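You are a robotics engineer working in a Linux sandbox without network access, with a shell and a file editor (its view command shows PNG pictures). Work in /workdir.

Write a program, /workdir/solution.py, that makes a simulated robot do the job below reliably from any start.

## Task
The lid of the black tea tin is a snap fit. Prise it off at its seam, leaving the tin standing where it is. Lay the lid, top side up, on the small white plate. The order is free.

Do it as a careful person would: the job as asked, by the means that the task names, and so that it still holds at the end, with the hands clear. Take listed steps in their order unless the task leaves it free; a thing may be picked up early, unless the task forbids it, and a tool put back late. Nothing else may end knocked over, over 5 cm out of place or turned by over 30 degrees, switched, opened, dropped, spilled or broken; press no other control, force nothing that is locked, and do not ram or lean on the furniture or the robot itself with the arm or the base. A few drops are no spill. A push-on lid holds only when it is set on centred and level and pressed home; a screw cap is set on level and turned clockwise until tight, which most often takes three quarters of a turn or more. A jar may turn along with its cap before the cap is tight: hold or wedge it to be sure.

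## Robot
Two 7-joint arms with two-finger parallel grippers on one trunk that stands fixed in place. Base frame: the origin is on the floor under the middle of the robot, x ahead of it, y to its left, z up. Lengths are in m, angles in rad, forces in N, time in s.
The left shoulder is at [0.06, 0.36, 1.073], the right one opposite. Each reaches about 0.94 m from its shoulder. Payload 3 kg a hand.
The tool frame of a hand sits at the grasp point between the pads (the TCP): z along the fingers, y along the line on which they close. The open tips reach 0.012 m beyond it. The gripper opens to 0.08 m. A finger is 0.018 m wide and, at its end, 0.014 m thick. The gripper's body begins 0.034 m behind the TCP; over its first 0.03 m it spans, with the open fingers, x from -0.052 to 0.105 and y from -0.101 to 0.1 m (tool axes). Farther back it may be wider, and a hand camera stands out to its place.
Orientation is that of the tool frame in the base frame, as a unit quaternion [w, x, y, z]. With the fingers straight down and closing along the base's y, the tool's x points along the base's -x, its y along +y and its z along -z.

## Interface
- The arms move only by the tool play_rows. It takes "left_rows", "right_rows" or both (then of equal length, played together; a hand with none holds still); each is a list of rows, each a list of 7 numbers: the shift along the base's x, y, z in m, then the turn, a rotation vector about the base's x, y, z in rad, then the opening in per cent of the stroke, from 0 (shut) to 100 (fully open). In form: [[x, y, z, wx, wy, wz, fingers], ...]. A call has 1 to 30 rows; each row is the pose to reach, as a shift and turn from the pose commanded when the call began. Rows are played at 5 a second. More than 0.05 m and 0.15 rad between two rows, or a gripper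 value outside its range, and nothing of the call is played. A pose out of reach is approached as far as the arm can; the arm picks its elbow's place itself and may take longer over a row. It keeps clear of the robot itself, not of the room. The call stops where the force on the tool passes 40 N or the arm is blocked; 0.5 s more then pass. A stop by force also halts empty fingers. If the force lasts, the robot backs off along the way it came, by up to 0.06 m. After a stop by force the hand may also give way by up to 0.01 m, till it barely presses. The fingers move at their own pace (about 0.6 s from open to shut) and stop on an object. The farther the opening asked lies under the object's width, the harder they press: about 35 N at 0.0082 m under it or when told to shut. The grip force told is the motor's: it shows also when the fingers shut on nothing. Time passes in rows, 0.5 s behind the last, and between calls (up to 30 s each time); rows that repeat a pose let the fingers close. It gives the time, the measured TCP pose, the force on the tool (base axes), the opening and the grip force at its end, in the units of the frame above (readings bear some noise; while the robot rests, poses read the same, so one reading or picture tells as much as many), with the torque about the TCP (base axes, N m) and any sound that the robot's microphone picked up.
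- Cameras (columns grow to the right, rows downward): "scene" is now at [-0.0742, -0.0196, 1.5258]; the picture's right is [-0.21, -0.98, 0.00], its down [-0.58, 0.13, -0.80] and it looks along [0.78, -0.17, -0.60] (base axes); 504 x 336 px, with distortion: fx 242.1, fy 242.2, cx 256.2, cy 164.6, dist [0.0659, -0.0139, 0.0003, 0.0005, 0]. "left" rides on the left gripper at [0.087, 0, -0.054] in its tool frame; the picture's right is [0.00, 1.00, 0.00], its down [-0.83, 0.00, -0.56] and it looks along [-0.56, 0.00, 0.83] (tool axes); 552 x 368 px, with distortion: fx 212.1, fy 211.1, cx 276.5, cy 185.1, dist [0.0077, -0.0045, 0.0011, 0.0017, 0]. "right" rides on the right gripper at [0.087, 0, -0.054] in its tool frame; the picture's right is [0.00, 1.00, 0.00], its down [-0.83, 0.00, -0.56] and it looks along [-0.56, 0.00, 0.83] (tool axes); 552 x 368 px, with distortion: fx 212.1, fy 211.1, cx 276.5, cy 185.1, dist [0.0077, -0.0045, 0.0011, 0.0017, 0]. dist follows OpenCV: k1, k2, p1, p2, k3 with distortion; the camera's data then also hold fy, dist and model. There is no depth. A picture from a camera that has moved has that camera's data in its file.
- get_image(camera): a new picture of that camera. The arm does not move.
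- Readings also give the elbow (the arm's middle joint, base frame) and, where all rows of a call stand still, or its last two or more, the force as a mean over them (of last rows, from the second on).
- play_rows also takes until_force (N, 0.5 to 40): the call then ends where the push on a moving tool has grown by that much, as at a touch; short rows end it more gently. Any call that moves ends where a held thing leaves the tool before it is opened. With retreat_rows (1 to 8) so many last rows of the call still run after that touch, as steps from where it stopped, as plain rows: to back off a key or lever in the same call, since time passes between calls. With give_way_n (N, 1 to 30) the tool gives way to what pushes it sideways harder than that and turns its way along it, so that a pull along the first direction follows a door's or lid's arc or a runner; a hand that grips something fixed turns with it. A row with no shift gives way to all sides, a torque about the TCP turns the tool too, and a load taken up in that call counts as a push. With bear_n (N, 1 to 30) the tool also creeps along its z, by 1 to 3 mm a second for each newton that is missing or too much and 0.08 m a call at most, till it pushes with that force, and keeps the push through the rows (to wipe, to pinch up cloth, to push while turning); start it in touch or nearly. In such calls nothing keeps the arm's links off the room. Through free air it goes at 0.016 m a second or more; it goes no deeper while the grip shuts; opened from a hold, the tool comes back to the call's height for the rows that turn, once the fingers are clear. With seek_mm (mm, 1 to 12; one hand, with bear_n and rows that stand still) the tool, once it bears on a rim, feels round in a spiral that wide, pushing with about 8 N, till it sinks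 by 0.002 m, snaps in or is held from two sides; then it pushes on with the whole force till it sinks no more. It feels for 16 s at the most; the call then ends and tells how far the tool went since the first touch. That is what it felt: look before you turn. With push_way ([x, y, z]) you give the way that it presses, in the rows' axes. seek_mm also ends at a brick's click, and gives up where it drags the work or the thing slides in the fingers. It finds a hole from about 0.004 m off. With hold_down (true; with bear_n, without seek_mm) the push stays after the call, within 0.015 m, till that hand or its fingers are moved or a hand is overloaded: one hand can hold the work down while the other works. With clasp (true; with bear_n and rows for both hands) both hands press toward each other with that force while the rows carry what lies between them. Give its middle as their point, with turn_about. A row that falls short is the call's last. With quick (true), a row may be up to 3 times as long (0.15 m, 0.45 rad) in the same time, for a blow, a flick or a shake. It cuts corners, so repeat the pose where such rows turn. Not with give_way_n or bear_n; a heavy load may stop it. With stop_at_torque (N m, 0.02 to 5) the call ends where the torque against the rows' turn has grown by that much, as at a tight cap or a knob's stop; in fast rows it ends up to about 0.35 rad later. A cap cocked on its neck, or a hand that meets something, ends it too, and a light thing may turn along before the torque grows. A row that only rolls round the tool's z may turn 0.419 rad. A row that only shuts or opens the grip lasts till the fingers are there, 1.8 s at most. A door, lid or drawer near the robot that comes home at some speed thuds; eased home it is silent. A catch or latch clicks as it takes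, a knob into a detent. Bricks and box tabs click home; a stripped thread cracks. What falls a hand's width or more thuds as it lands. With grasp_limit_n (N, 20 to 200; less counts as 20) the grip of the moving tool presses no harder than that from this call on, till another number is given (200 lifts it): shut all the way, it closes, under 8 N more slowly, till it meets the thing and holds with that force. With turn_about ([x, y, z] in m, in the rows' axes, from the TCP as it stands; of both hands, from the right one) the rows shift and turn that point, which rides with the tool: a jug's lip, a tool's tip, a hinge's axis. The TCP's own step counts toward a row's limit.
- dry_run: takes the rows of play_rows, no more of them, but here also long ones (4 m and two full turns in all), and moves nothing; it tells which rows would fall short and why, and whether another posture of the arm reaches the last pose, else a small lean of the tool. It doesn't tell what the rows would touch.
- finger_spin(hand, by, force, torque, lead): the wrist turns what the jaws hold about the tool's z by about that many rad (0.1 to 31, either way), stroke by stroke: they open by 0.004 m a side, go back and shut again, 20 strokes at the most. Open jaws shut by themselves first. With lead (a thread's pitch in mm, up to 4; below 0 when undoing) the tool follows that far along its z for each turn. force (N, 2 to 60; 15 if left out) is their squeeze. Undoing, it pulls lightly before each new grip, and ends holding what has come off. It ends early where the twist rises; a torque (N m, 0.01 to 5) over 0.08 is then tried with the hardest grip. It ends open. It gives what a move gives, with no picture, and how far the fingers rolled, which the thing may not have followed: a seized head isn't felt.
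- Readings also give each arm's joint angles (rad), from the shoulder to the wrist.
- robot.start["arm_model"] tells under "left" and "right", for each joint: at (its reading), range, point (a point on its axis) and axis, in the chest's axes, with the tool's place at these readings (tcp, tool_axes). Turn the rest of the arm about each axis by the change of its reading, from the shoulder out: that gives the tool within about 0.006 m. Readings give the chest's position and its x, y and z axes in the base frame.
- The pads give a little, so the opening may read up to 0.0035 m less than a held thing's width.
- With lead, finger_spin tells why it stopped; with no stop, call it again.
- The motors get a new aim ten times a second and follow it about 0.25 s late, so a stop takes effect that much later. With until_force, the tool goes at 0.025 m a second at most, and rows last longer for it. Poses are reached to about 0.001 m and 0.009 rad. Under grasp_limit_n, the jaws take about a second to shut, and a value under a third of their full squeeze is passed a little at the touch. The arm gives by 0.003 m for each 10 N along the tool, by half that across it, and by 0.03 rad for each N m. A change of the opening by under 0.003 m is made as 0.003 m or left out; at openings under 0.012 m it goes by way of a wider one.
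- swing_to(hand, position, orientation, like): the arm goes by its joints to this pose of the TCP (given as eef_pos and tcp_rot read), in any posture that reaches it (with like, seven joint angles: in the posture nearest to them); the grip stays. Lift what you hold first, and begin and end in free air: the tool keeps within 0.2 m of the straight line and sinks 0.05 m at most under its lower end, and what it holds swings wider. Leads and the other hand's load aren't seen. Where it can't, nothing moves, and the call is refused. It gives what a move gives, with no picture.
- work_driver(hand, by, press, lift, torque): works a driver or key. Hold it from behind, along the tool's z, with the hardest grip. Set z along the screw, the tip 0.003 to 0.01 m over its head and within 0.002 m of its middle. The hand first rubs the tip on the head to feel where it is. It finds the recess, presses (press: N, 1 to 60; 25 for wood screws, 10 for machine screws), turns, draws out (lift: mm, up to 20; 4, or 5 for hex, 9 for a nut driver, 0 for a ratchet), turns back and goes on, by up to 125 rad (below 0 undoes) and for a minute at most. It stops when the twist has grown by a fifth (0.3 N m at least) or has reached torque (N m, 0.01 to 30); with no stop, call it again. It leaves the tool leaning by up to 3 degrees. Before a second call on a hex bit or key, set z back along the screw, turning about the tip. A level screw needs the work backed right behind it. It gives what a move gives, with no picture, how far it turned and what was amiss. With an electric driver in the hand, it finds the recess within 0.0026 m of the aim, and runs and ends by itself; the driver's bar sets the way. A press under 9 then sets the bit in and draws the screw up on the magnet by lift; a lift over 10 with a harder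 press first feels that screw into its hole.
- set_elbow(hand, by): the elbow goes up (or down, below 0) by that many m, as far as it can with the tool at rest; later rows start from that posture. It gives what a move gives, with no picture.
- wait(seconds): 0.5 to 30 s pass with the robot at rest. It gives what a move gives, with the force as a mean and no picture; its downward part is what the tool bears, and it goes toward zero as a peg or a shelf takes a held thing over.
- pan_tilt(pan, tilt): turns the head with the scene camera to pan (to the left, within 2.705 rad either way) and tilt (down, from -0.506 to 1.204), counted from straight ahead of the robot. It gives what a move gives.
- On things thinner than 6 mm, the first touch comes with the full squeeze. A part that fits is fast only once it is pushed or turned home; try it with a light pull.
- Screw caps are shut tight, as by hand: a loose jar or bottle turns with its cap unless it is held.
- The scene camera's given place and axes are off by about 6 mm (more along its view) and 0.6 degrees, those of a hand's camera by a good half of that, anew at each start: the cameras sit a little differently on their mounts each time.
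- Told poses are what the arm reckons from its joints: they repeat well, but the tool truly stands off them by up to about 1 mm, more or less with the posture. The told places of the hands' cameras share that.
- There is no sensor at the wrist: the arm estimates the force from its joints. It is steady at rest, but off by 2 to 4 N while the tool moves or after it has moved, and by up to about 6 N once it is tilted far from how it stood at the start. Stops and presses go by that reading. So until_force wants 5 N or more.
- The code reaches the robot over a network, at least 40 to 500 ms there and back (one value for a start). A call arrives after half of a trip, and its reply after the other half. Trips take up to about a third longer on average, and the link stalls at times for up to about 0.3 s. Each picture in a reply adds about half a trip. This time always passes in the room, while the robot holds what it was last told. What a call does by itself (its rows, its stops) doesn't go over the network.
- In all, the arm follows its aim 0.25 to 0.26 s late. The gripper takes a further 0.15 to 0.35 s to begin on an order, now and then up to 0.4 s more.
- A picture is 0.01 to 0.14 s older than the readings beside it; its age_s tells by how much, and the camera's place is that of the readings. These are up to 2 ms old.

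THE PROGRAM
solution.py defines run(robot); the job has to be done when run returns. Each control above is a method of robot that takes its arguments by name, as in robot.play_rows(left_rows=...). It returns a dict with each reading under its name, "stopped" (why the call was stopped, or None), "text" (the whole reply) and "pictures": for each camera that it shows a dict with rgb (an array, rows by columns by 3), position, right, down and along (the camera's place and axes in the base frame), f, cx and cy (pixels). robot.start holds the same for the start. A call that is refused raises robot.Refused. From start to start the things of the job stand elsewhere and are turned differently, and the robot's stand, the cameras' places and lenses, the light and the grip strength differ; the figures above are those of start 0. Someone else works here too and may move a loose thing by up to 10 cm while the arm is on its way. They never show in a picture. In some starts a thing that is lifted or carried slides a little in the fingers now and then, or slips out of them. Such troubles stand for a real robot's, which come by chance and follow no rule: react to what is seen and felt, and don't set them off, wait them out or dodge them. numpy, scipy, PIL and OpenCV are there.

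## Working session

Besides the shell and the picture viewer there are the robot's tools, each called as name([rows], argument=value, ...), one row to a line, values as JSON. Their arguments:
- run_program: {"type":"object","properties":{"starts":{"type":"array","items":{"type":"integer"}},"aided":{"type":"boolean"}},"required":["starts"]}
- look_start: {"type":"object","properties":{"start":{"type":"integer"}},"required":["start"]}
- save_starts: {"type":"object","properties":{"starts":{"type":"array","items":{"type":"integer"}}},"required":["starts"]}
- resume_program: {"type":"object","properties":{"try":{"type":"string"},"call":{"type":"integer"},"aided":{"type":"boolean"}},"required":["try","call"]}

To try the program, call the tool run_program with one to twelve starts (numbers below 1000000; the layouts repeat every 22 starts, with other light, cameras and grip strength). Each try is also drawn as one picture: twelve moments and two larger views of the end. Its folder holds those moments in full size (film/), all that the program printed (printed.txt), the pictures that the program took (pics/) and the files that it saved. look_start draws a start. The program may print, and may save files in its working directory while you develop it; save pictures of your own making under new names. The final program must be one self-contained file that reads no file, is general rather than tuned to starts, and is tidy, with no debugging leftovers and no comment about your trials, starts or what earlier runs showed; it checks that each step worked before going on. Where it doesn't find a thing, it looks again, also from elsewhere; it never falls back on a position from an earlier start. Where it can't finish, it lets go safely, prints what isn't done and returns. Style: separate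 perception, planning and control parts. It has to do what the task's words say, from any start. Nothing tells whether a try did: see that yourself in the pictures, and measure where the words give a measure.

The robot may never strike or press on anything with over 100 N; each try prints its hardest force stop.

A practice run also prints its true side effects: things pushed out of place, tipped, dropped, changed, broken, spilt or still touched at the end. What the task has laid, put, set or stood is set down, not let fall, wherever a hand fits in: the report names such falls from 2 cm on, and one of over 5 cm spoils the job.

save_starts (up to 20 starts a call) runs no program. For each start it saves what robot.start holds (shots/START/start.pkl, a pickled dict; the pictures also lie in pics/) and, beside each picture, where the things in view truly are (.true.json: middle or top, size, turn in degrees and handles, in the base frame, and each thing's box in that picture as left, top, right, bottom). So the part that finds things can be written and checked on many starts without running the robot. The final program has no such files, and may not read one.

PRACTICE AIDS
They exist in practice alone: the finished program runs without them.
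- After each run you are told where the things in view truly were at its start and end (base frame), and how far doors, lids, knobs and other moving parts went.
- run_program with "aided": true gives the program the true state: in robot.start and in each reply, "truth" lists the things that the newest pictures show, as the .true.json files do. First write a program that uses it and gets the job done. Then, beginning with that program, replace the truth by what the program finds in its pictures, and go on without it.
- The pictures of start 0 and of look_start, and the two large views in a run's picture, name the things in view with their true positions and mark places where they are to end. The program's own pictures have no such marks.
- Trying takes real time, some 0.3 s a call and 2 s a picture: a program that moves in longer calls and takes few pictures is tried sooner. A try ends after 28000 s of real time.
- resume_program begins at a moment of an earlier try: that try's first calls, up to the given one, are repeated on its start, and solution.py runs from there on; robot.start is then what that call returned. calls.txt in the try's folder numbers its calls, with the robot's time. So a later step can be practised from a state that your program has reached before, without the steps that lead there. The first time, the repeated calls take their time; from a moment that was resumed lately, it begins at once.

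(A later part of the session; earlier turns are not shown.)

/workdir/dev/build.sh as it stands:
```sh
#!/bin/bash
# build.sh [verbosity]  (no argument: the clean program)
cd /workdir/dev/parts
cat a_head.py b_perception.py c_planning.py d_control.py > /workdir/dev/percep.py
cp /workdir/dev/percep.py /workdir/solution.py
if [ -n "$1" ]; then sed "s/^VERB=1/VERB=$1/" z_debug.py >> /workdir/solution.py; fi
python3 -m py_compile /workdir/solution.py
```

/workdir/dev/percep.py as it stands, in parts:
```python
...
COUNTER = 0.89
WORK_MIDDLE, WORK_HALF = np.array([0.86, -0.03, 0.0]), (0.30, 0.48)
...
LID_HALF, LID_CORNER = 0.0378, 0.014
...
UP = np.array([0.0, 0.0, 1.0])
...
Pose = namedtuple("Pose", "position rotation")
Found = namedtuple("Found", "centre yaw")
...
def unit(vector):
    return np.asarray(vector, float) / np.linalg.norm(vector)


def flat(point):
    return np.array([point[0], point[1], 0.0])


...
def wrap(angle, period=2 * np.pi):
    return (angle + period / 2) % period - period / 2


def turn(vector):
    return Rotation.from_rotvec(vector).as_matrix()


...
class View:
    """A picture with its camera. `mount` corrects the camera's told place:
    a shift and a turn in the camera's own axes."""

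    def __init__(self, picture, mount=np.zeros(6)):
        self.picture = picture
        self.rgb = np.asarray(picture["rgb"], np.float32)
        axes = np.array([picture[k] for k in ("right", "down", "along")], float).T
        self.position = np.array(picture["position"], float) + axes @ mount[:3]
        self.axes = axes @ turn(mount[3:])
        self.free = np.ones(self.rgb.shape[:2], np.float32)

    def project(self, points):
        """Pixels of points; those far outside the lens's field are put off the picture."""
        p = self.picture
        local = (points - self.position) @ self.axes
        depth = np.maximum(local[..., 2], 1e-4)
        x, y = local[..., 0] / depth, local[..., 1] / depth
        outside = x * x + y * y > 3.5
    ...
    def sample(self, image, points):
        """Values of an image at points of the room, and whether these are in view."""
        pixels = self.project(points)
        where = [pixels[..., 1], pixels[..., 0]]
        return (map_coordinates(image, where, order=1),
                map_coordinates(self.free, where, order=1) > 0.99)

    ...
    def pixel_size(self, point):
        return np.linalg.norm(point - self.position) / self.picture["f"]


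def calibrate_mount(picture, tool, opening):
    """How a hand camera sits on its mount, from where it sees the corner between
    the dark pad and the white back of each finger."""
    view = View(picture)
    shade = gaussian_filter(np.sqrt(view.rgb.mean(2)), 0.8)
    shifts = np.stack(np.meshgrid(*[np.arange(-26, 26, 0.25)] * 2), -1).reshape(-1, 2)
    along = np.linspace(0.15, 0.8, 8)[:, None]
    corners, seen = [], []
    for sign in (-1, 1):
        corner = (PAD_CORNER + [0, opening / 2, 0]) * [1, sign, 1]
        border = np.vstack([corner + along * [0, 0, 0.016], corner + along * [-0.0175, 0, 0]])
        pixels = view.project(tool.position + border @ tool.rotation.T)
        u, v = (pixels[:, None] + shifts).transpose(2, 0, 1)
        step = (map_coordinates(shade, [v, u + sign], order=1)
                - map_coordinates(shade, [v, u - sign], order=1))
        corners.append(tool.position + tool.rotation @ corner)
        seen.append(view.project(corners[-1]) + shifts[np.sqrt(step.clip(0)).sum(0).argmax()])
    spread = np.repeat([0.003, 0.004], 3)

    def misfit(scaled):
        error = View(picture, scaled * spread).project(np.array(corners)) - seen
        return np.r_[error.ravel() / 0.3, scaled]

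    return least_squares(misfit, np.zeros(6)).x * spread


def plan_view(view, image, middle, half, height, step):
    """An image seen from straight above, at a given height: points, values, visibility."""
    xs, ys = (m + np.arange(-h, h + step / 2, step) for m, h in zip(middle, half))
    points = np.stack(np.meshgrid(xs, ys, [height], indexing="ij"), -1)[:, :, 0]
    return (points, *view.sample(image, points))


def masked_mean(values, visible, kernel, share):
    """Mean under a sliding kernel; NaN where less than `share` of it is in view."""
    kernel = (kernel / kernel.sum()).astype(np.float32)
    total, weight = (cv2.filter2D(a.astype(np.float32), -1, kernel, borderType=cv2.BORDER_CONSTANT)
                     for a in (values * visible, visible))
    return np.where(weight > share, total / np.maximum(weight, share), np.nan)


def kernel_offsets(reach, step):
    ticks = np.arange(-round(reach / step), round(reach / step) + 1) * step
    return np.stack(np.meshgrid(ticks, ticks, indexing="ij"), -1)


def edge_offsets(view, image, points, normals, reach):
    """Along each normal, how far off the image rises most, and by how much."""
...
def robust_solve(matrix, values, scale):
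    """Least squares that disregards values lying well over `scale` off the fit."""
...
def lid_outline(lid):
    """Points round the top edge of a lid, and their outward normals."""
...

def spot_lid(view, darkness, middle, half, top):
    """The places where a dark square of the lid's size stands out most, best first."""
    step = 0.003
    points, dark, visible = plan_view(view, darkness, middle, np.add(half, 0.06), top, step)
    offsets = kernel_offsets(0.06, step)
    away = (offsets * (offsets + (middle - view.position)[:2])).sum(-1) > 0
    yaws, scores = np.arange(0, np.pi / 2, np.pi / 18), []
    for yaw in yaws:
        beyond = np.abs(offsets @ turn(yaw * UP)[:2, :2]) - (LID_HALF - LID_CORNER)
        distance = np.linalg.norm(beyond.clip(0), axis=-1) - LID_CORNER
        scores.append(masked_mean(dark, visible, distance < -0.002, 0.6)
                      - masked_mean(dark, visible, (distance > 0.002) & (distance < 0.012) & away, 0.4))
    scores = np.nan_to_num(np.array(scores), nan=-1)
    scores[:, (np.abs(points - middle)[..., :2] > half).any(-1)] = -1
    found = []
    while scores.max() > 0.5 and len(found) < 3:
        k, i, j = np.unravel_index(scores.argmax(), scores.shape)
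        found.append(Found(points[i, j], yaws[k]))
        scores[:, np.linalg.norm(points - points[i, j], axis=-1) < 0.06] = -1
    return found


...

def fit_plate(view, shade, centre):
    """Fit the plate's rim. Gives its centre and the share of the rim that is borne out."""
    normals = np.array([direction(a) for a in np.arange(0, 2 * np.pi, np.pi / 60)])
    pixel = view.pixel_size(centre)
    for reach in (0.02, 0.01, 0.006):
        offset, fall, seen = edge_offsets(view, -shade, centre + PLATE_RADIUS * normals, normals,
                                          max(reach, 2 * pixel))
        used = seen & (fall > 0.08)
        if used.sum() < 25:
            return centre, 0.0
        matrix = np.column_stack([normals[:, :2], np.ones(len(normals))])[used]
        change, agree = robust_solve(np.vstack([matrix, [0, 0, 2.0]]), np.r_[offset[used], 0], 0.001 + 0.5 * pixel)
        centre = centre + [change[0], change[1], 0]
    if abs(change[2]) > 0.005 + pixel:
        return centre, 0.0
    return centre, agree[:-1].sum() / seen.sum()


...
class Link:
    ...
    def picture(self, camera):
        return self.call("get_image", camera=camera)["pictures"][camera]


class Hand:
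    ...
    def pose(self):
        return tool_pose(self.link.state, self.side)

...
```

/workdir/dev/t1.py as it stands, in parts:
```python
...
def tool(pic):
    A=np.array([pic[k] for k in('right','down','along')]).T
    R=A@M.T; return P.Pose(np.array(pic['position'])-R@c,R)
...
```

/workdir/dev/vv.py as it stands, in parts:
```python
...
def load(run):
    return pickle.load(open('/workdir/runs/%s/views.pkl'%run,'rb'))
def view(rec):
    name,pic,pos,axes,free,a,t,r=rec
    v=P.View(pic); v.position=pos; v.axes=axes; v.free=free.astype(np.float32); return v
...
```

```bash
cd /workdir; python3 - <<'EOF'
s=open('dev/parts/b_perception.py').read()
s=s.replace('''    """A picture with its camera. `mount` corrects the camera's told place:
    a shift and a turn in the camera's own axes."""

    def __init__(self, picture, mount=np.zeros(6)):
        self.picture = picture
        self.rgb = np.asarray(picture["rgb"], np.float32)
        axes = np.array([picture[k] for k in ("right", "down", "along")], float).T
        self.position = np.array(picture["position"], float) + axes @ mount[:3]
        self.axes = axes @ turn(mount[3:])
''','''    """A picture with its camera, which stands where it is told to or at a given pose."""

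    def __init__(self, picture, camera=None):
        self.picture = picture
        self.rgb = np.asarray(picture["rgb"], np.float32)
        self.position, self.axes = camera or Pose(
            np.array(picture["position"], float),
            np.array([picture[k] for k in ("right", "down", "along")], float).T)
''')
s=s.replace('''    """How a hand camera sits on its mount, from where it sees the corner between
    the dark pad and the white back of each finger."""''','''    """A hand camera's pose in the tool frame, from where it sees the corner between
    the dark pad and the white back of each finger."""''')
s=s.replace('''    spread = np.repeat([0.003, 0.004], 3)

    def misfit(scaled):
        error = View(picture, scaled * spread).project(np.array(corners)) - seen
        return np.r_[error.ravel() / 0.3, scaled]

    return least_squares(misfit, np.zeros(6)).x * spread
''','''
    def camera(errors):
        return Pose(view.position + 0.003 * errors[:3], turn(0.004 * errors[3:]) @ view.axes)

    def misfit(errors):
        return np.r_[(View(picture, camera(errors)).project(np.array(corners)) - seen).ravel() / 0.3, errors]

    best = camera(least_squares(misfit, np.zeros(6)).x)
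    return Pose(tool.rotation.T @ (best.position - tool.position), tool.rotation.T @ best.rotation)
''')
a=s.index('def spot_lid'); b=s.index('def fit_plate')
s=s[:a]+'''def counter_relative(view):
    """The picture's three colours as shares of the counter's own."""
    rgb = gaussian_filter(view.rgb, (0.6, 0.6, 0))
    points, _, visible = plan_view(view, view.free, WORK_MIDDLE, (0.22, 0.4), COUNTER, 0.005)
    u, v = np.round(view.project(points[visible])).astype(int).T
    counter = np.median(rgb[v, u] if len(u) > 50 else rgb.reshape(-1, 3), axis=0)
    return (rgb / counter).transpose(2, 0, 1)


def lid_shade(view):
    """About 1 on the counter and low on the lid, whose black has a bluish sheen
    at some angles. Strong blue, like that of the tiles, counts as light."""
    red, green, blue = counter_relative(view)
    return green - (blue - green).clip(0) + 4 * (green - red - 0.12).clip(0)


def spot_lid(view, top, middle, half):
    """The places where a dark square of the lid's size stands out most, best first."""
    step = 0.003
    darkness = ((0.85 - lid_shade(view)) / 0.45).clip(0, 1)
    points, dark, visible = plan_view(view, darkness, middle, np.add(half, 0.06), top, step)
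    offsets = kernel_offsets(0.06, step)
    away = (offsets * (offsets + (middle - view.position)[:2])).sum(-1) > 0
    yaws, scores = np.arange(0, np.pi / 2, np.pi / 18), []
    for yaw in yaws:
        beyond = np.abs(offsets @ turn(yaw * UP)[:2, :2]) - (LID_HALF - LID_CORNER)
        distance = np.linalg.norm(beyond.clip(0), axis=-1) - LID_CORNER
        scores.append(masked_mean(dark, visible, distance < -0.002, 0.6)
                      - masked_mean(dark, visible, (distance > 0.002) & (distance < 0.012) & away, 0.4))
    scores = np.nan_to_num(np.array(scores), nan=-1)
    scores[:, (np.abs(points - middle)[..., :2] > half).any(-1)] = -1
    found = []
    while scores.max() > 0.3 and len(found) < 3:
        k, i, j = np.unravel_index(scores.argmax(), scores.shape)
        found.append((Found(points[i, j], yaws[k]),scores.max()))
        scores[:, np.linalg.norm(points - points[i, j], axis=-1) < 0.06] = -1
    return found


def fit_lid(view, shade, lid):
    """Fit the lid's outline where it borders on the background. Gives the lid
    and the share of that outline which the picture bears out."""
    pixel = view.pixel_size(lid.centre)
    for reach in (0.008, 0.005, 0.003, 0.003):
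        points, normals = lid_outline(lid)
        offset, rise, seen = edge_offsets(view, shade, points, normals, max(reach, 2 * pixel))
        seen &= ((points - view.position) * normals).sum(1) > -0.002
        used = seen & (rise > 0.08)
        if used.sum() < 20:
            return lid, 0.0, 0
        lever = np.cross(points - lid.centre, normals)[:, 2] / LID_HALF
        matrix = np.column_stack([normals[:, :2], lever, np.ones(len(points))])[used]
        keep_size = [0, 0, 0, 1.0]
        change, agree = robust_solve(np.vstack([matrix, keep_size]), np.r_[offset[used], 0], 0.0003 + 0.5 * pixel)
        lid = Found(lid.centre + [change[0], change[1], 0], lid.yaw + change[2] / LID_HALF)
    return lid, agree[:-1].sum() / seen.sum(), change[3]


def find_lid(view, top, middle=WORK_MIDDLE, half=WORK_HALF):
    return None


'''+s[b:]
open('dev/parts/b_perception.py','w').write(s)
EOF
dev/build.sh; cat > dev/t4.py <<'EOF'
import sys,pickle,numpy as np,cv2
sys.path.insert(0,'/workdir/dev')
import percep as P, vv
from multiprocessing import Pool
D=pickle.load(open('dev/ds.pkl','rb'))
def one(d):
    run,i,rec=d; name,pic,pos,axes,free,a,t,r=rec[:8]
    if name!='lid' or t['tilt']>3: return []
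    c=np.array([*t['centre'][:2],t['foot_top_z'][1]])
    if abs(a[0]-c[2])>.01: return []
    v=vv.view(rec); out=[]
    sh=np.sqrt(P.lid_shade(v).clip(.1,.8))
    pts,_=P.lid_outline(P.Found(c,np.radians(t['yaw']))); vis=v.sample(sh,pts)[1].mean()
    for k,(g,sc) in enumerate(P.spot_lid(v,a[0],P.flat(a[1]),a[2])):
        l,share,size=P.fit_lid(v,sh,g)
        out.append((run,i,k,np.linalg.norm(pos-c),vis,np.linalg.norm((g.centre-c)[:2]),np.linalg.norm((l.centre-c)[:2]),np.degrees(P.wrap(l.yaw-np.radians(t['yaw']),np.pi/2)),sc,share,size*1000, pos[2]))
    return out or [(run,i,-1,np.linalg.norm(pos-c),vis,9,9,0,0,0,0,pos[2])]
if __name__=='__main__':
    with Pool(2) as p: R=sum(p.map(one,D),[])
    pickle.dump(R,open('dev/R.pkl','wb'))
    np.set_printoptions(precision=2,suppress=True,linewidth=200)
    for nm,lo,hi in(('close',0,.2),('mid',.2,.75),('scene',.75,3)):
        G=[r for r in R if lo<r[3]<hi]
        lim=.012 if nm=='close' else .025 if nm=='mid' else .06
        T=np.array([r[5:11] for r in G if r[6]<lim]); F=np.array([r[5:11] for r in G if r[6]>=lim and r[2]>=0])
        print(nm,len(T),len(F)); T[:,:2]*=1000
        print(' true  gerr,ferr,yaw,score,share,size\n',np.percentile(T,[0,3,50,97,100],axis=0))
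        if len(F): print(' false\n',np.percentile(F,[50,90,100],axis=0))
        print(' first wrong:',[(r[0],r[1],round(r[4],2),round(r[8],2),round(r[9],2)) for r in G if r[2]<=0 and r[6]>=lim and r[4]>.5])
        print(' weak:',[(r[0],r[1],round(r[8],2),round(r[9],2),round(r[10],1),round(r[7],1)) for r in G if r[6]<lim and (r[9]<.6 or abs(r[7])>3) and nm!='scene'])
EOF
time python3 dev/t4.py
```

```text
multiprocessing.pool.RemoteTraceback: 
"""
Traceback (most recent call last):
  File "/workdir/dev/t4.py", line 14, in one
    for k,(g,sc) in enumerate(P.spot_lid(v,a[0],P.flat(a[1]),a[2])):
                                                       ~^^^
IndexError: tuple index out of range
"""

The above exception was the direct cause of the following exception:

Traceback (most recent call last):
  File "/workdir/dev/t4.py", line 19, in <module>
    with Pool(2) as p: R=sum(p.map(one,D),[])
                             ~~~~~^^^^^^^
IndexError: tuple index out of range

real	0m16.140s
user	0m26.817s
sys	0m1.443s
```

```bash
cd /workdir; sed -i "s/    v=vv.view(rec); out=\[\]/    v=vv.view(rec); out=[]\n    if len(a)<3 or pos[2]>1.4: a=(a[0],P.WORK_MIDDLE,P.WORK_HALF)/" dev/t4.py; time python3 dev/t4.py
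```

```text
close 123 1
 true  gerr,ferr,yaw,score,share,size
 [[ 0.14  0.18 -0.84  0.51  0.67 -2.46]
 [ 0.4   0.43 -0.66  0.72  0.75 -1.78]
 [ 2.64  2.22  0.05  0.86  0.94 -0.95]
 [ 5.8   5.81  0.84  0.97  1.   -0.41]
 [ 8.98  9.7   1.35  0.98  1.    0.14]]
 false
 [[ 0.06  0.06  3.68  0.31  0.28 -1.91]
 [ 0.06  0.06  3.68  0.31  0.28 -1.91]
 [ 0.06  0.06  3.68  0.31  0.28 -1.91]]
 first wrong: []
 weak: []
mid 147 26
 true  gerr,ferr,yaw,score,share,size
 [[  0.3    0.09 -20.     0.48   0.    -3.62]
 [  0.64   0.26  -1.86   0.74   0.53  -2.48]
 [  3.32   2.78  -0.09   0.87   0.99  -1.02]
 [  9.76   9.07   2.57   0.98   1.     0.  ]
 [ 18.25  13.01  34.35   0.99   1.     3.59]]
 false
 [[ 0.57  0.57  3.23  0.48  0.    0.  ]
 [ 0.8   0.8  39.84  0.63  0.93  0.24]
 [ 0.91  0.92 41.    0.79  1.    2.54]]
 first wrong: [('031_start6', 4, np.float64(1.0), np.float32(0.79), 0.0)]
 weak: [('030_start16', 10, np.float32(0.74), np.float64(0.56), np.float64(2.4), np.float64(-13.2)), ('030_start16', 21, np.float32(0.48), np.float64(0.51), np.float64(2.3), np.float64(17.2)), ('031_start10', 3, np.float32(0.74), np.float64(0.48), np.float64(3.3), np.float64(32.5)), ('031_start10', 10, np.float32(0.75), np.float64(0.52), np.float64(3.6), np.float64(34.4)), ('031_start11', 3, np.float32(0.83), np.float64(0.82), np.float64(-3.6), np.float64(5.9)), ('031_start11', 4, np.float32(0.88), np.float64(0.97), np.float64(-0.8), np.float64(3.1)), ('031_start7', 62, np.float32(0.88), 0.0, 0, np.float64(-10.0)), ('031_start7', 66, np.float32(0.8), 0.0, 0, np.float64(-20.0))]
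scene 76 159
 true  gerr,ferr,yaw,score,share,size
 [[  2.     2.06  -8.5    0.67   0.59 -10.  ]
 [  3.16   4.69  -8.09   0.72   0.88  -9.69]
 [ 14.66  13.22  -0.53   0.88   0.98  -3.37]
 [ 33.24  31.79   4.94   0.95   1.    -0.2 ]
 [ 35.01  42.86   7.99   0.96   1.     0.96]]
 false
 [[ 0.49  0.49 17.    0.43  0.41  0.  ]
 [ 0.8   0.79 40.2   0.52  0.77  0.61]
 [ 1.01  1.01 44.91  0.63  0.9  19.5 ]]
 first wrong: []
 weak: []
real	0m16.592s
user	0m30.592s
sys	0m1.548s
```

```bash
cd /workdir; cat > dev/t5.py <<'EOF'
import sys,pickle,numpy as np,cv2
sys.path.insert(0,'/workdir/dev')
import percep as P, vv
rows=[]
for spec in sys.argv[1:]:
    run,i=spec.split(':'); rec=vv.load(run)[int(i)]; name,pic,pos,axes,free,a,t,r=rec[:8]
    v=vv.view(rec); c=np.array([*t['centre'][:2],t['foot_top_z'][1]])
    sh=P.lid_shade(v); pts,_=P.lid_outline(P.Found(c,np.radians(t['yaw'])))
    u=v.project(pts); m=u.mean(0); h=max(np.ptp(u,axis=0).max()*1.1,20); k=190/h
    M=np.array([[k,0,190-m[0]*k],[0,k,190-m[1]*k]])
    im=cv2.warpAffine(np.ascontiguousarray(pic['rgb'][...,::-1]),M,(380,380),flags=cv2.INTER_CUBIC)
    s2=cv2.cvtColor(cv2.warpAffine((sh.clip(0,1.27)*200).astype(np.uint8),M,(380,380)),cv2.COLOR_GRAY2BGR)
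    def dr(p,col):
        for q in v.project(p): cv2.circle(s2,tuple((M@[*q,1]).astype(int)),1,col,-1)
    dr(pts[::2],(0,255,0)); print(spec,np.round(a[1],3),c,np.round(pos,2))
    for g,sc in P.spot_lid(v,a[0],P.flat(a[1]),a[2])[:1]:
        dr(P.lid_outline(g)[0][::2],(255,100,0)); l=P.fit_lid(v,np.sqrt(sh.clip(.1,.8)),g)[0]; dr(P.lid_outline(l)[0][::2],(0,0,255))
    rows.append(np.hstack([im,s2]))
if len(rows)%2: rows.append(rows[0]*0)
cv2.imwrite('pics/vv.png',np.vstack([np.hstack(rows[i:i+2]) for i in range(0,len(rows),2)]))
EOF
python3 dev/t5.py 031_start6:4 031_start7:62 031_start10:3 030_start16:10 030_start16:21 031_start11:3
```

```text
031_start6:4 [ 0.804 -0.063  1.006] [ 0.81  -0.063  1.006] [0.74 0.1  1.29]
031_start7:62 [ 0.86 -0.03  0.  ] [ 0.675 -0.455  1.006] [ 0.49 -0.03  1.27]
031_start10:3 [ 0.835 -0.032  1.006] [ 0.829 -0.031  1.006] [ 0.56 -0.05  1.27]
030_start16:10 [ 0.86 -0.03  0.  ] [ 0.96  -0.273  1.007] [ 0.48 -0.31  1.28]
030_start16:21 [0.714 0.001 0.908] [0.72  0.    0.908] [0.7  0.01 1.27]
031_start11:3 [ 0.702 -0.116  1.006] [ 0.723 -0.128  1.006] [ 0.45 -0.12  1.27]
```

View /workdir/pics/vv.png

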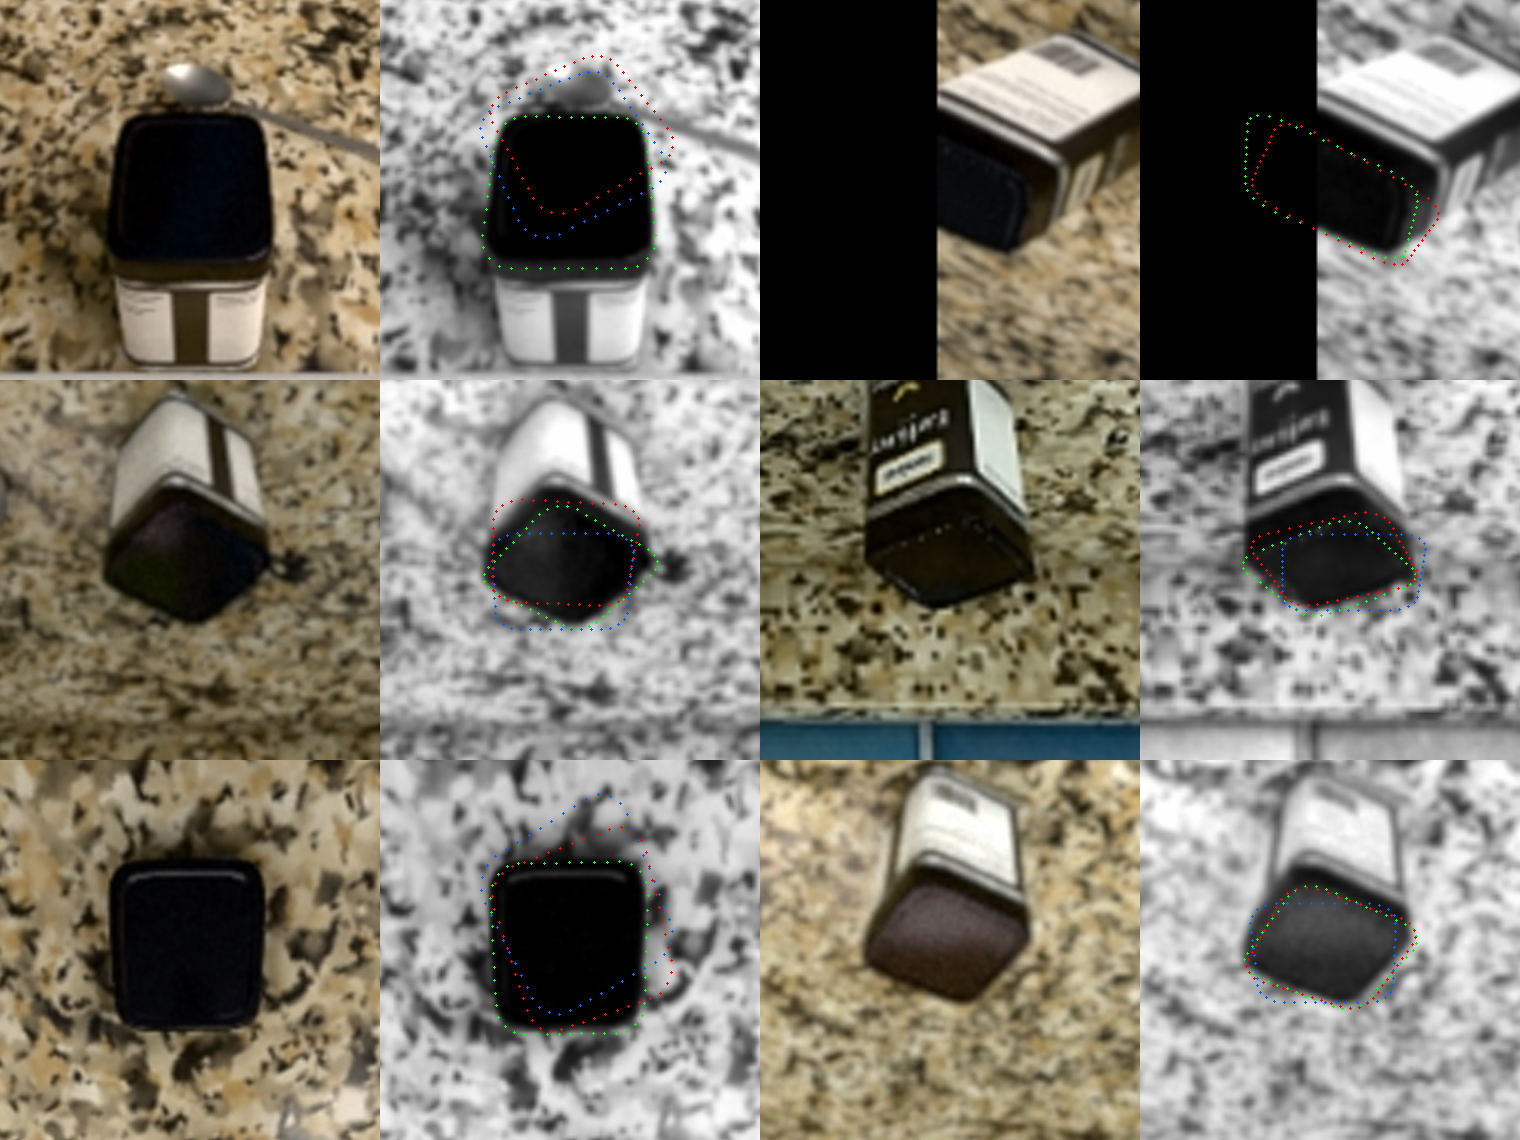

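```bash
cd /workdir; python3 - <<'EOF'
s=open('dev/parts/b_perception.py').read()
a=s.index('def spot_lid'); b=s.index('def fit_plate')
s=s[:a]+'''def peaks(scores, points, middle, half, least):
    """The best few places of a score map within `half` of `middle`, best first."""
    scores = np.where((np.abs(points - middle)[..., :2] > half).any(-1), -1, np.nan_to_num(scores, nan=-1))
    places = []
    while scores.max() > least and len(places) < 3:
        places.append(points[np.unravel_index(scores.argmax(), scores.shape)])
        scores[np.linalg.norm(points - places[-1], axis=-1) < 0.06] = -1
    return places


def spot_lid(view, top, middle, half):
    """Places where a dark patch of the lid's size stands out, its top at a given height."""
    step = 0.003
    points, shade, visible = plan_view(view, lid_shade(view).clip(0.1, 0.9), middle, np.add(half, 0.06), top, step)
    offsets = kernel_offsets(0.06, step)
    radius = np.linalg.norm(offsets, axis=-1)
    behind = (offsets * (offsets + (middle - view.position)[:2])).sum(-1) > 0
    scores = (masked_mean(shade, visible, (radius > 0.044) & (radius < 0.056) & behind, 0.4)
              - masked_mean(shade, visible, radius < 0.038, 0.7))
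    return peaks(scores, points, middle, half, 0.25)


def fit_lid(view, shade, lid):
    """Fit the lid's outline where it borders on the background. Gives the share
    of that outline which the picture bears out, and the lid."""
    pixel = view.pixel_size(lid.centre)
    for reach in (0.012, 0.008, 0.005, 0.003, 0.003):
        points, normals = lid_outline(lid)
        offset, rise, seen = edge_offsets(view, shade, points, normals, max(reach, 2 * pixel))
        seen &= ((points - view.position) * normals).sum(1) > -0.002
        used = seen & (rise > 0.08)
        if used.sum() < 25:
            return 0.0, lid
        lever = np.cross(points - lid.centre, normals)[:, 2] / LID_HALF
        matrix = np.column_stack([normals[:, :2], lever, np.ones(len(points))])[used]
        keep_size = [0, 0, 0, 2.0]
        change, agree = robust_solve(np.vstack([matrix, keep_size]), np.r_[offset[used], 0], 0.0003 + 0.4 * pixel)
        lid = Found(lid.centre + [change[0], change[1], 0], lid.yaw + change[2] / LID_HALF)
    if abs(change[3]) > 0.002 + pixel:
        return 0.0, lid
    return (agree[:-1] * (rise[used] / 0.25).clip(0, 1)).sum() / seen.sum(), lid


def find_lid(view, top, middle, half):
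    """The lid with its top at the given height, within `half` of `middle`, or None."""
    shade = np.sqrt(lid_shade(view).clip(0.1, 0.8))
    for spot in spot_lid(view, top, middle, half):
        fits = [fit_lid(view, shade, Found(spot, yaw)) for yaw in np.arange(0, np.pi / 2, np.pi / 12)]
        share, lid = max(fits, key=lambda fit: fit[0])
        if share > 0.5:
            return lid
    return None


'''+s[b:]
open('dev/parts/b_perception.py','w').write(s)
s=open('dev/t4.py').read()
s=s.replace("""    for k,(g,sc) in enumerate(P.spot_lid(v,a[0],P.flat(a[1]),a[2])):
        l,share,size=P.fit_lid(v,sh,g)
""","""    for k,g in enumerate(P.spot_lid(v,a[0],P.flat(a[1]),a[2])):
        share,l=max([P.fit_lid(v,sh,P.Found(g,y)) for y in np.arange(0,np.pi/2,np.pi/12)],key=lambda f:f[0]); g=P.Found(g,0); size=0; sc=k
""").replace("r[9]<.6","r[9]<.65").replace("round(r[8],2),round(r[9],2),round(r[10],1),round(r[7],1)","float(round(r[4],2)),float(round(r[9],2)),float(round(r[7],1))").replace("round(r[4],2),round(r[8],2),round(r[9],2))","float(round(r[4],2)),r[2],float(round(r[9],2)))")
s=s.replace("        print(' weak","        print(' strong false',[(r[0],r[1],r[2],float(round(r[6],2)),float(round(r[9],2))) for r in G if r[6]>=lim and r[9]>.45 and nm!='scene'])\n        print(' weak")
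open('dev/t4.py','w').write(s)
EOF
dev/build.sh; time python3 dev/t4.py
```

```text
close 123 0
 true  gerr,ferr,yaw,score,share,size
 [[ 0.25  0.16 -0.87  0.    0.57  0.  ]
 [ 0.44  0.34 -0.61  0.    0.59  0.  ]
 [ 2.47  2.21  0.04  0.    0.91  0.  ]
 [ 7.35  5.77  0.85  0.    1.    0.  ]
 [11.44  9.69  1.34  0.    1.    0.  ]]
 first wrong: []
 strong false []
 weak: [('031_start10', 6, 1.0, 0.57, 0.2), ('031_start15', 6, 1.0, 0.6, -0.2), ('031_start15', 14, 1.0, 0.63, 0.2), ('031_start7', 6, 1.0, 0.57, 0.4), ('031_start7', 20, 1.0, 0.58, -0.5), ('031_start7', 48, 1.0, 0.58, 0.6)]
mid 148 14
 true  gerr,ferr,yaw,score,share,size
 [[ 0.23  0.07 -4.15  0.    0.    0.  ]
 [ 0.54  0.36 -1.78  0.    0.75  0.  ]
 [ 3.4   2.81 -0.07  0.    0.97  0.  ]
 [ 9.69  7.16  1.34  0.    1.    0.  ]
 [14.46 14.14 40.    0.    1.    0.  ]]
 false
 [[  0.52   0.52 -25.     1.     0.     0.  ]
 [  0.78   0.78  40.8    2.     0.28   0.  ]
 [  0.89   0.89  44.76   2.     0.53   0.  ]]
 first wrong: []
 strong false [('031_start7', 66, 1, 0.89, 0.53)]
 weak: [('030_start16', 10, 1.0, 0.7, -4.1), ('031_start5', 87, 1.0, 0.78, 3.3), ('031_start7', 62, 0.54, 0.0, 40.0), ('031_start7', 66, 0.52, 0.0, 40.0)]
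scene 75 48
 true  gerr,ferr,yaw,score,share,size
 [[ 2.    1.31 -9.14  0.    0.    0.  ]
 [ 2.37  2.12 -6.6   0.    0.63  0.  ]
 [12.37 14.73 -0.14  0.    0.94  0.  ]
 [33.19 31.84  7.74  0.    1.    0.  ]
 [35.01 43.54 42.49  0.    1.    0.  ]]
 false
 [[ 0.57  0.58 19.8   1.    0.34  0.  ]
 [ 0.8   0.8  42.56  2.    0.52  0.  ]
 [ 1.01  1.01 44.93  2.    0.58  0.  ]]
 first wrong: [('028_start16', 2, 0.57, 0, 0.0)]
 strong false []
 weak: []
real	0m14.340s
user	0m25.575s
sys	0m2.178s
```

```bash
cd /workdir; python3 - <<'EOF'
s=open('dev/t5.py').read()
s=s.replace("""    for g,sc in P.spot_lid(v,a[0],P.flat(a[1]),a[2])[:1]:
        dr(P.lid_outline(g)[0][::2],(255,100,0)); l=P.fit_lid(v,np.sqrt(sh.clip(.1,.8)),g)[0]; dr(P.lid_outline(l)[0][::2],(0,0,255))""","""    for g in P.spot_lid(v,a[0],P.flat(a[1]),a[2])[:1]:
        share,l=max([P.fit_lid(v,np.sqrt(sh.clip(.1,.8)),P.Found(g,y)) for y in np.arange(0,np.pi/2,np.pi/12)],key=lambda f:f[0]); dr(P.lid_outline(l)[0][::2],(0,0,255)); print(share)""")
open('dev/t5.py','w').write(s)
EOF
python3 dev/t5.py 031_start10:6 031_start7:6 031_start15:14 030_start0:19
```

```text
031_start10:6 [ 0.826 -0.029  1.006] [ 0.829 -0.031  1.006] [0.72 0.05 1.06]
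0.5685673044688666
031_start7:6 [ 0.747 -0.295  1.006] [ 0.748 -0.297  1.006] [ 0.63 -0.25  1.06]
0.572958834031049
031_start15:14 [ 0.808 -0.257  1.007] [ 0.805 -0.252  1.007] [ 0.86 -0.31  1.1 ]
0.6261496390065839
030_start0:19 [ 0.657 -0.298  1.007] [ 0.654 -0.298  1.007] [ 0.69 -0.37  1.1 ]
0.7905562000889932
```

View /workdir/pics/vv.png

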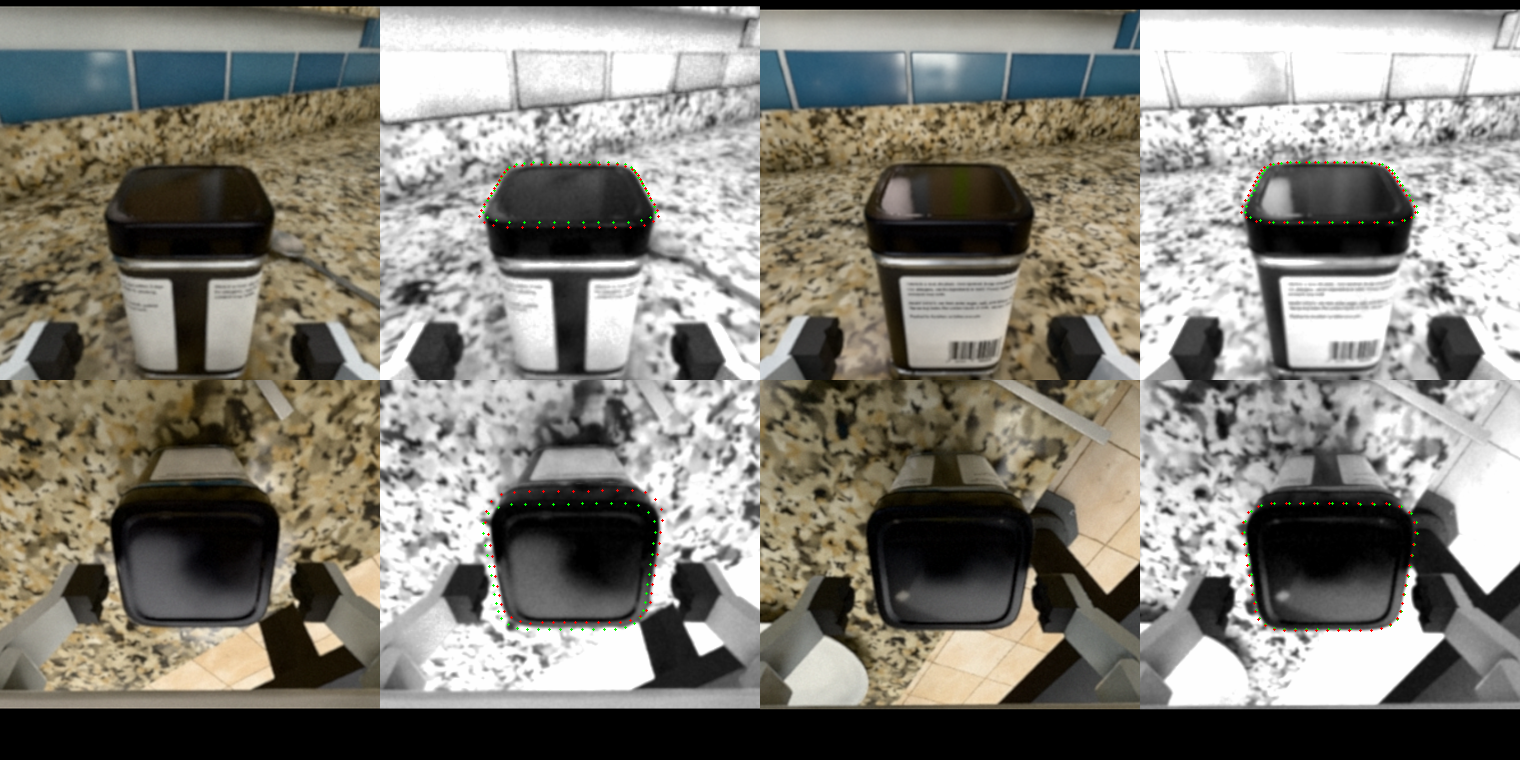

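```bash
cd /workdir; cat > dev/t6.py <<'EOF'
import sys,pickle,numpy as np,cv2
sys.path.insert(0,'/workdir/dev')
import percep as P, vv
from multiprocessing import Pool
D=pickle.load(open('dev/ds.pkl','rb'))
VAR={'sqrt.1-.8':lambda s:np.sqrt(s.clip(.1,.8)),'lin.2-.8':lambda s:s.clip(.2,.8),'lin.3-.8':lambda s:s.clip(.3,.8)*1.2,'lin.35-.75':lambda s:s.clip(.35,.75)*1.5,'lin.1-.8':lambda s:s.clip(.1,.8)*.85,'lin.4-.9':lambda s:s.clip(.4,.9)*1.2}
def one(d):
    run,i,rec=d; name,pic,pos,axes,free,a,t,r=rec[:8]
    if name!='lid' or t['tilt']>3 or len(a)<3: return []
    c=np.array([*t['centre'][:2],t['foot_top_z'][1]])
    if abs(a[0]-c[2])>.01 or np.linalg.norm(pos-c)>.2 or axes[2,2]>-.7: return []
    v=vv.view(rec); out=[]; s=P.lid_shade(v)
    for g in P.spot_lid(v,a[0],P.flat(a[1]),a[2])[:1]:
      for f in VAR.values():
        sh=f(s); share,l=max([P.fit_lid(v,sh,P.Found(g,y)) for y in np.arange(0,np.pi/2,np.pi/12)],key=lambda f:f[0])
        e=(l.centre-c)*1000; out.append([e@axes[:,0],e@P.unit(np.cross(P.UP,axes[:,0])),np.degrees(P.wrap(l.yaw-np.radians(t['yaw']),np.pi/2)),share])
    return [(run,i,out)]
if __name__=='__main__':
    with Pool(2) as p: R=sum(p.map(one,D),[])
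    E=np.array([r[2] for r in R]); print(E.shape); np.set_printoptions(precision=2,suppress=True,linewidth=200)
    med=np.median(E,1,keepdims=True)
    for k,n in enumerate(VAR):
        d=np.abs(E[:,k,:3]-med[:,0,:3]); print(n,'std vs truth',E[:,k,:3].std(0),'max dev from median',d.max(0),'share',np.percentile(E[:,k,3],[0,5,50]),[(R[j][0],R[j][1]) for j in np.where((d[:,0]>.4)|(d[:,1]>1.2))[0]])
EOF
python3 dev/t6.py
```

```text
(68, 6, 4)
sqrt.1-.8 std vs truth [1.33 1.26 0.38] max dev from median [0.23 3.43 0.56] share [0.63 0.77 0.94] [('031_start15', 14)]
lin.2-.8 std vs truth [1.33 1.14 0.37] max dev from median [0.19 0.2  0.31] share [0.56 0.78 0.91] []
lin.3-.8 std vs truth [1.32 1.15 0.43] max dev from median [0.11 0.14 0.38] share [0.44 0.76 0.89] []
lin.35-.75 std vs truth [1.32 1.16 0.43] max dev from median [0.1  0.28 0.42] share [0.45 0.74 0.89] []
lin.1-.8 std vs truth [1.33 1.12 0.36] max dev from median [0.18 0.23 0.33] share [0.67 0.79 0.93] []
lin.4-.9 std vs truth [1.31 1.14 0.43] max dev from median [0.45 0.37 0.5 ] share [0.3  0.7  0.86] [('028_start16', 12)]
```

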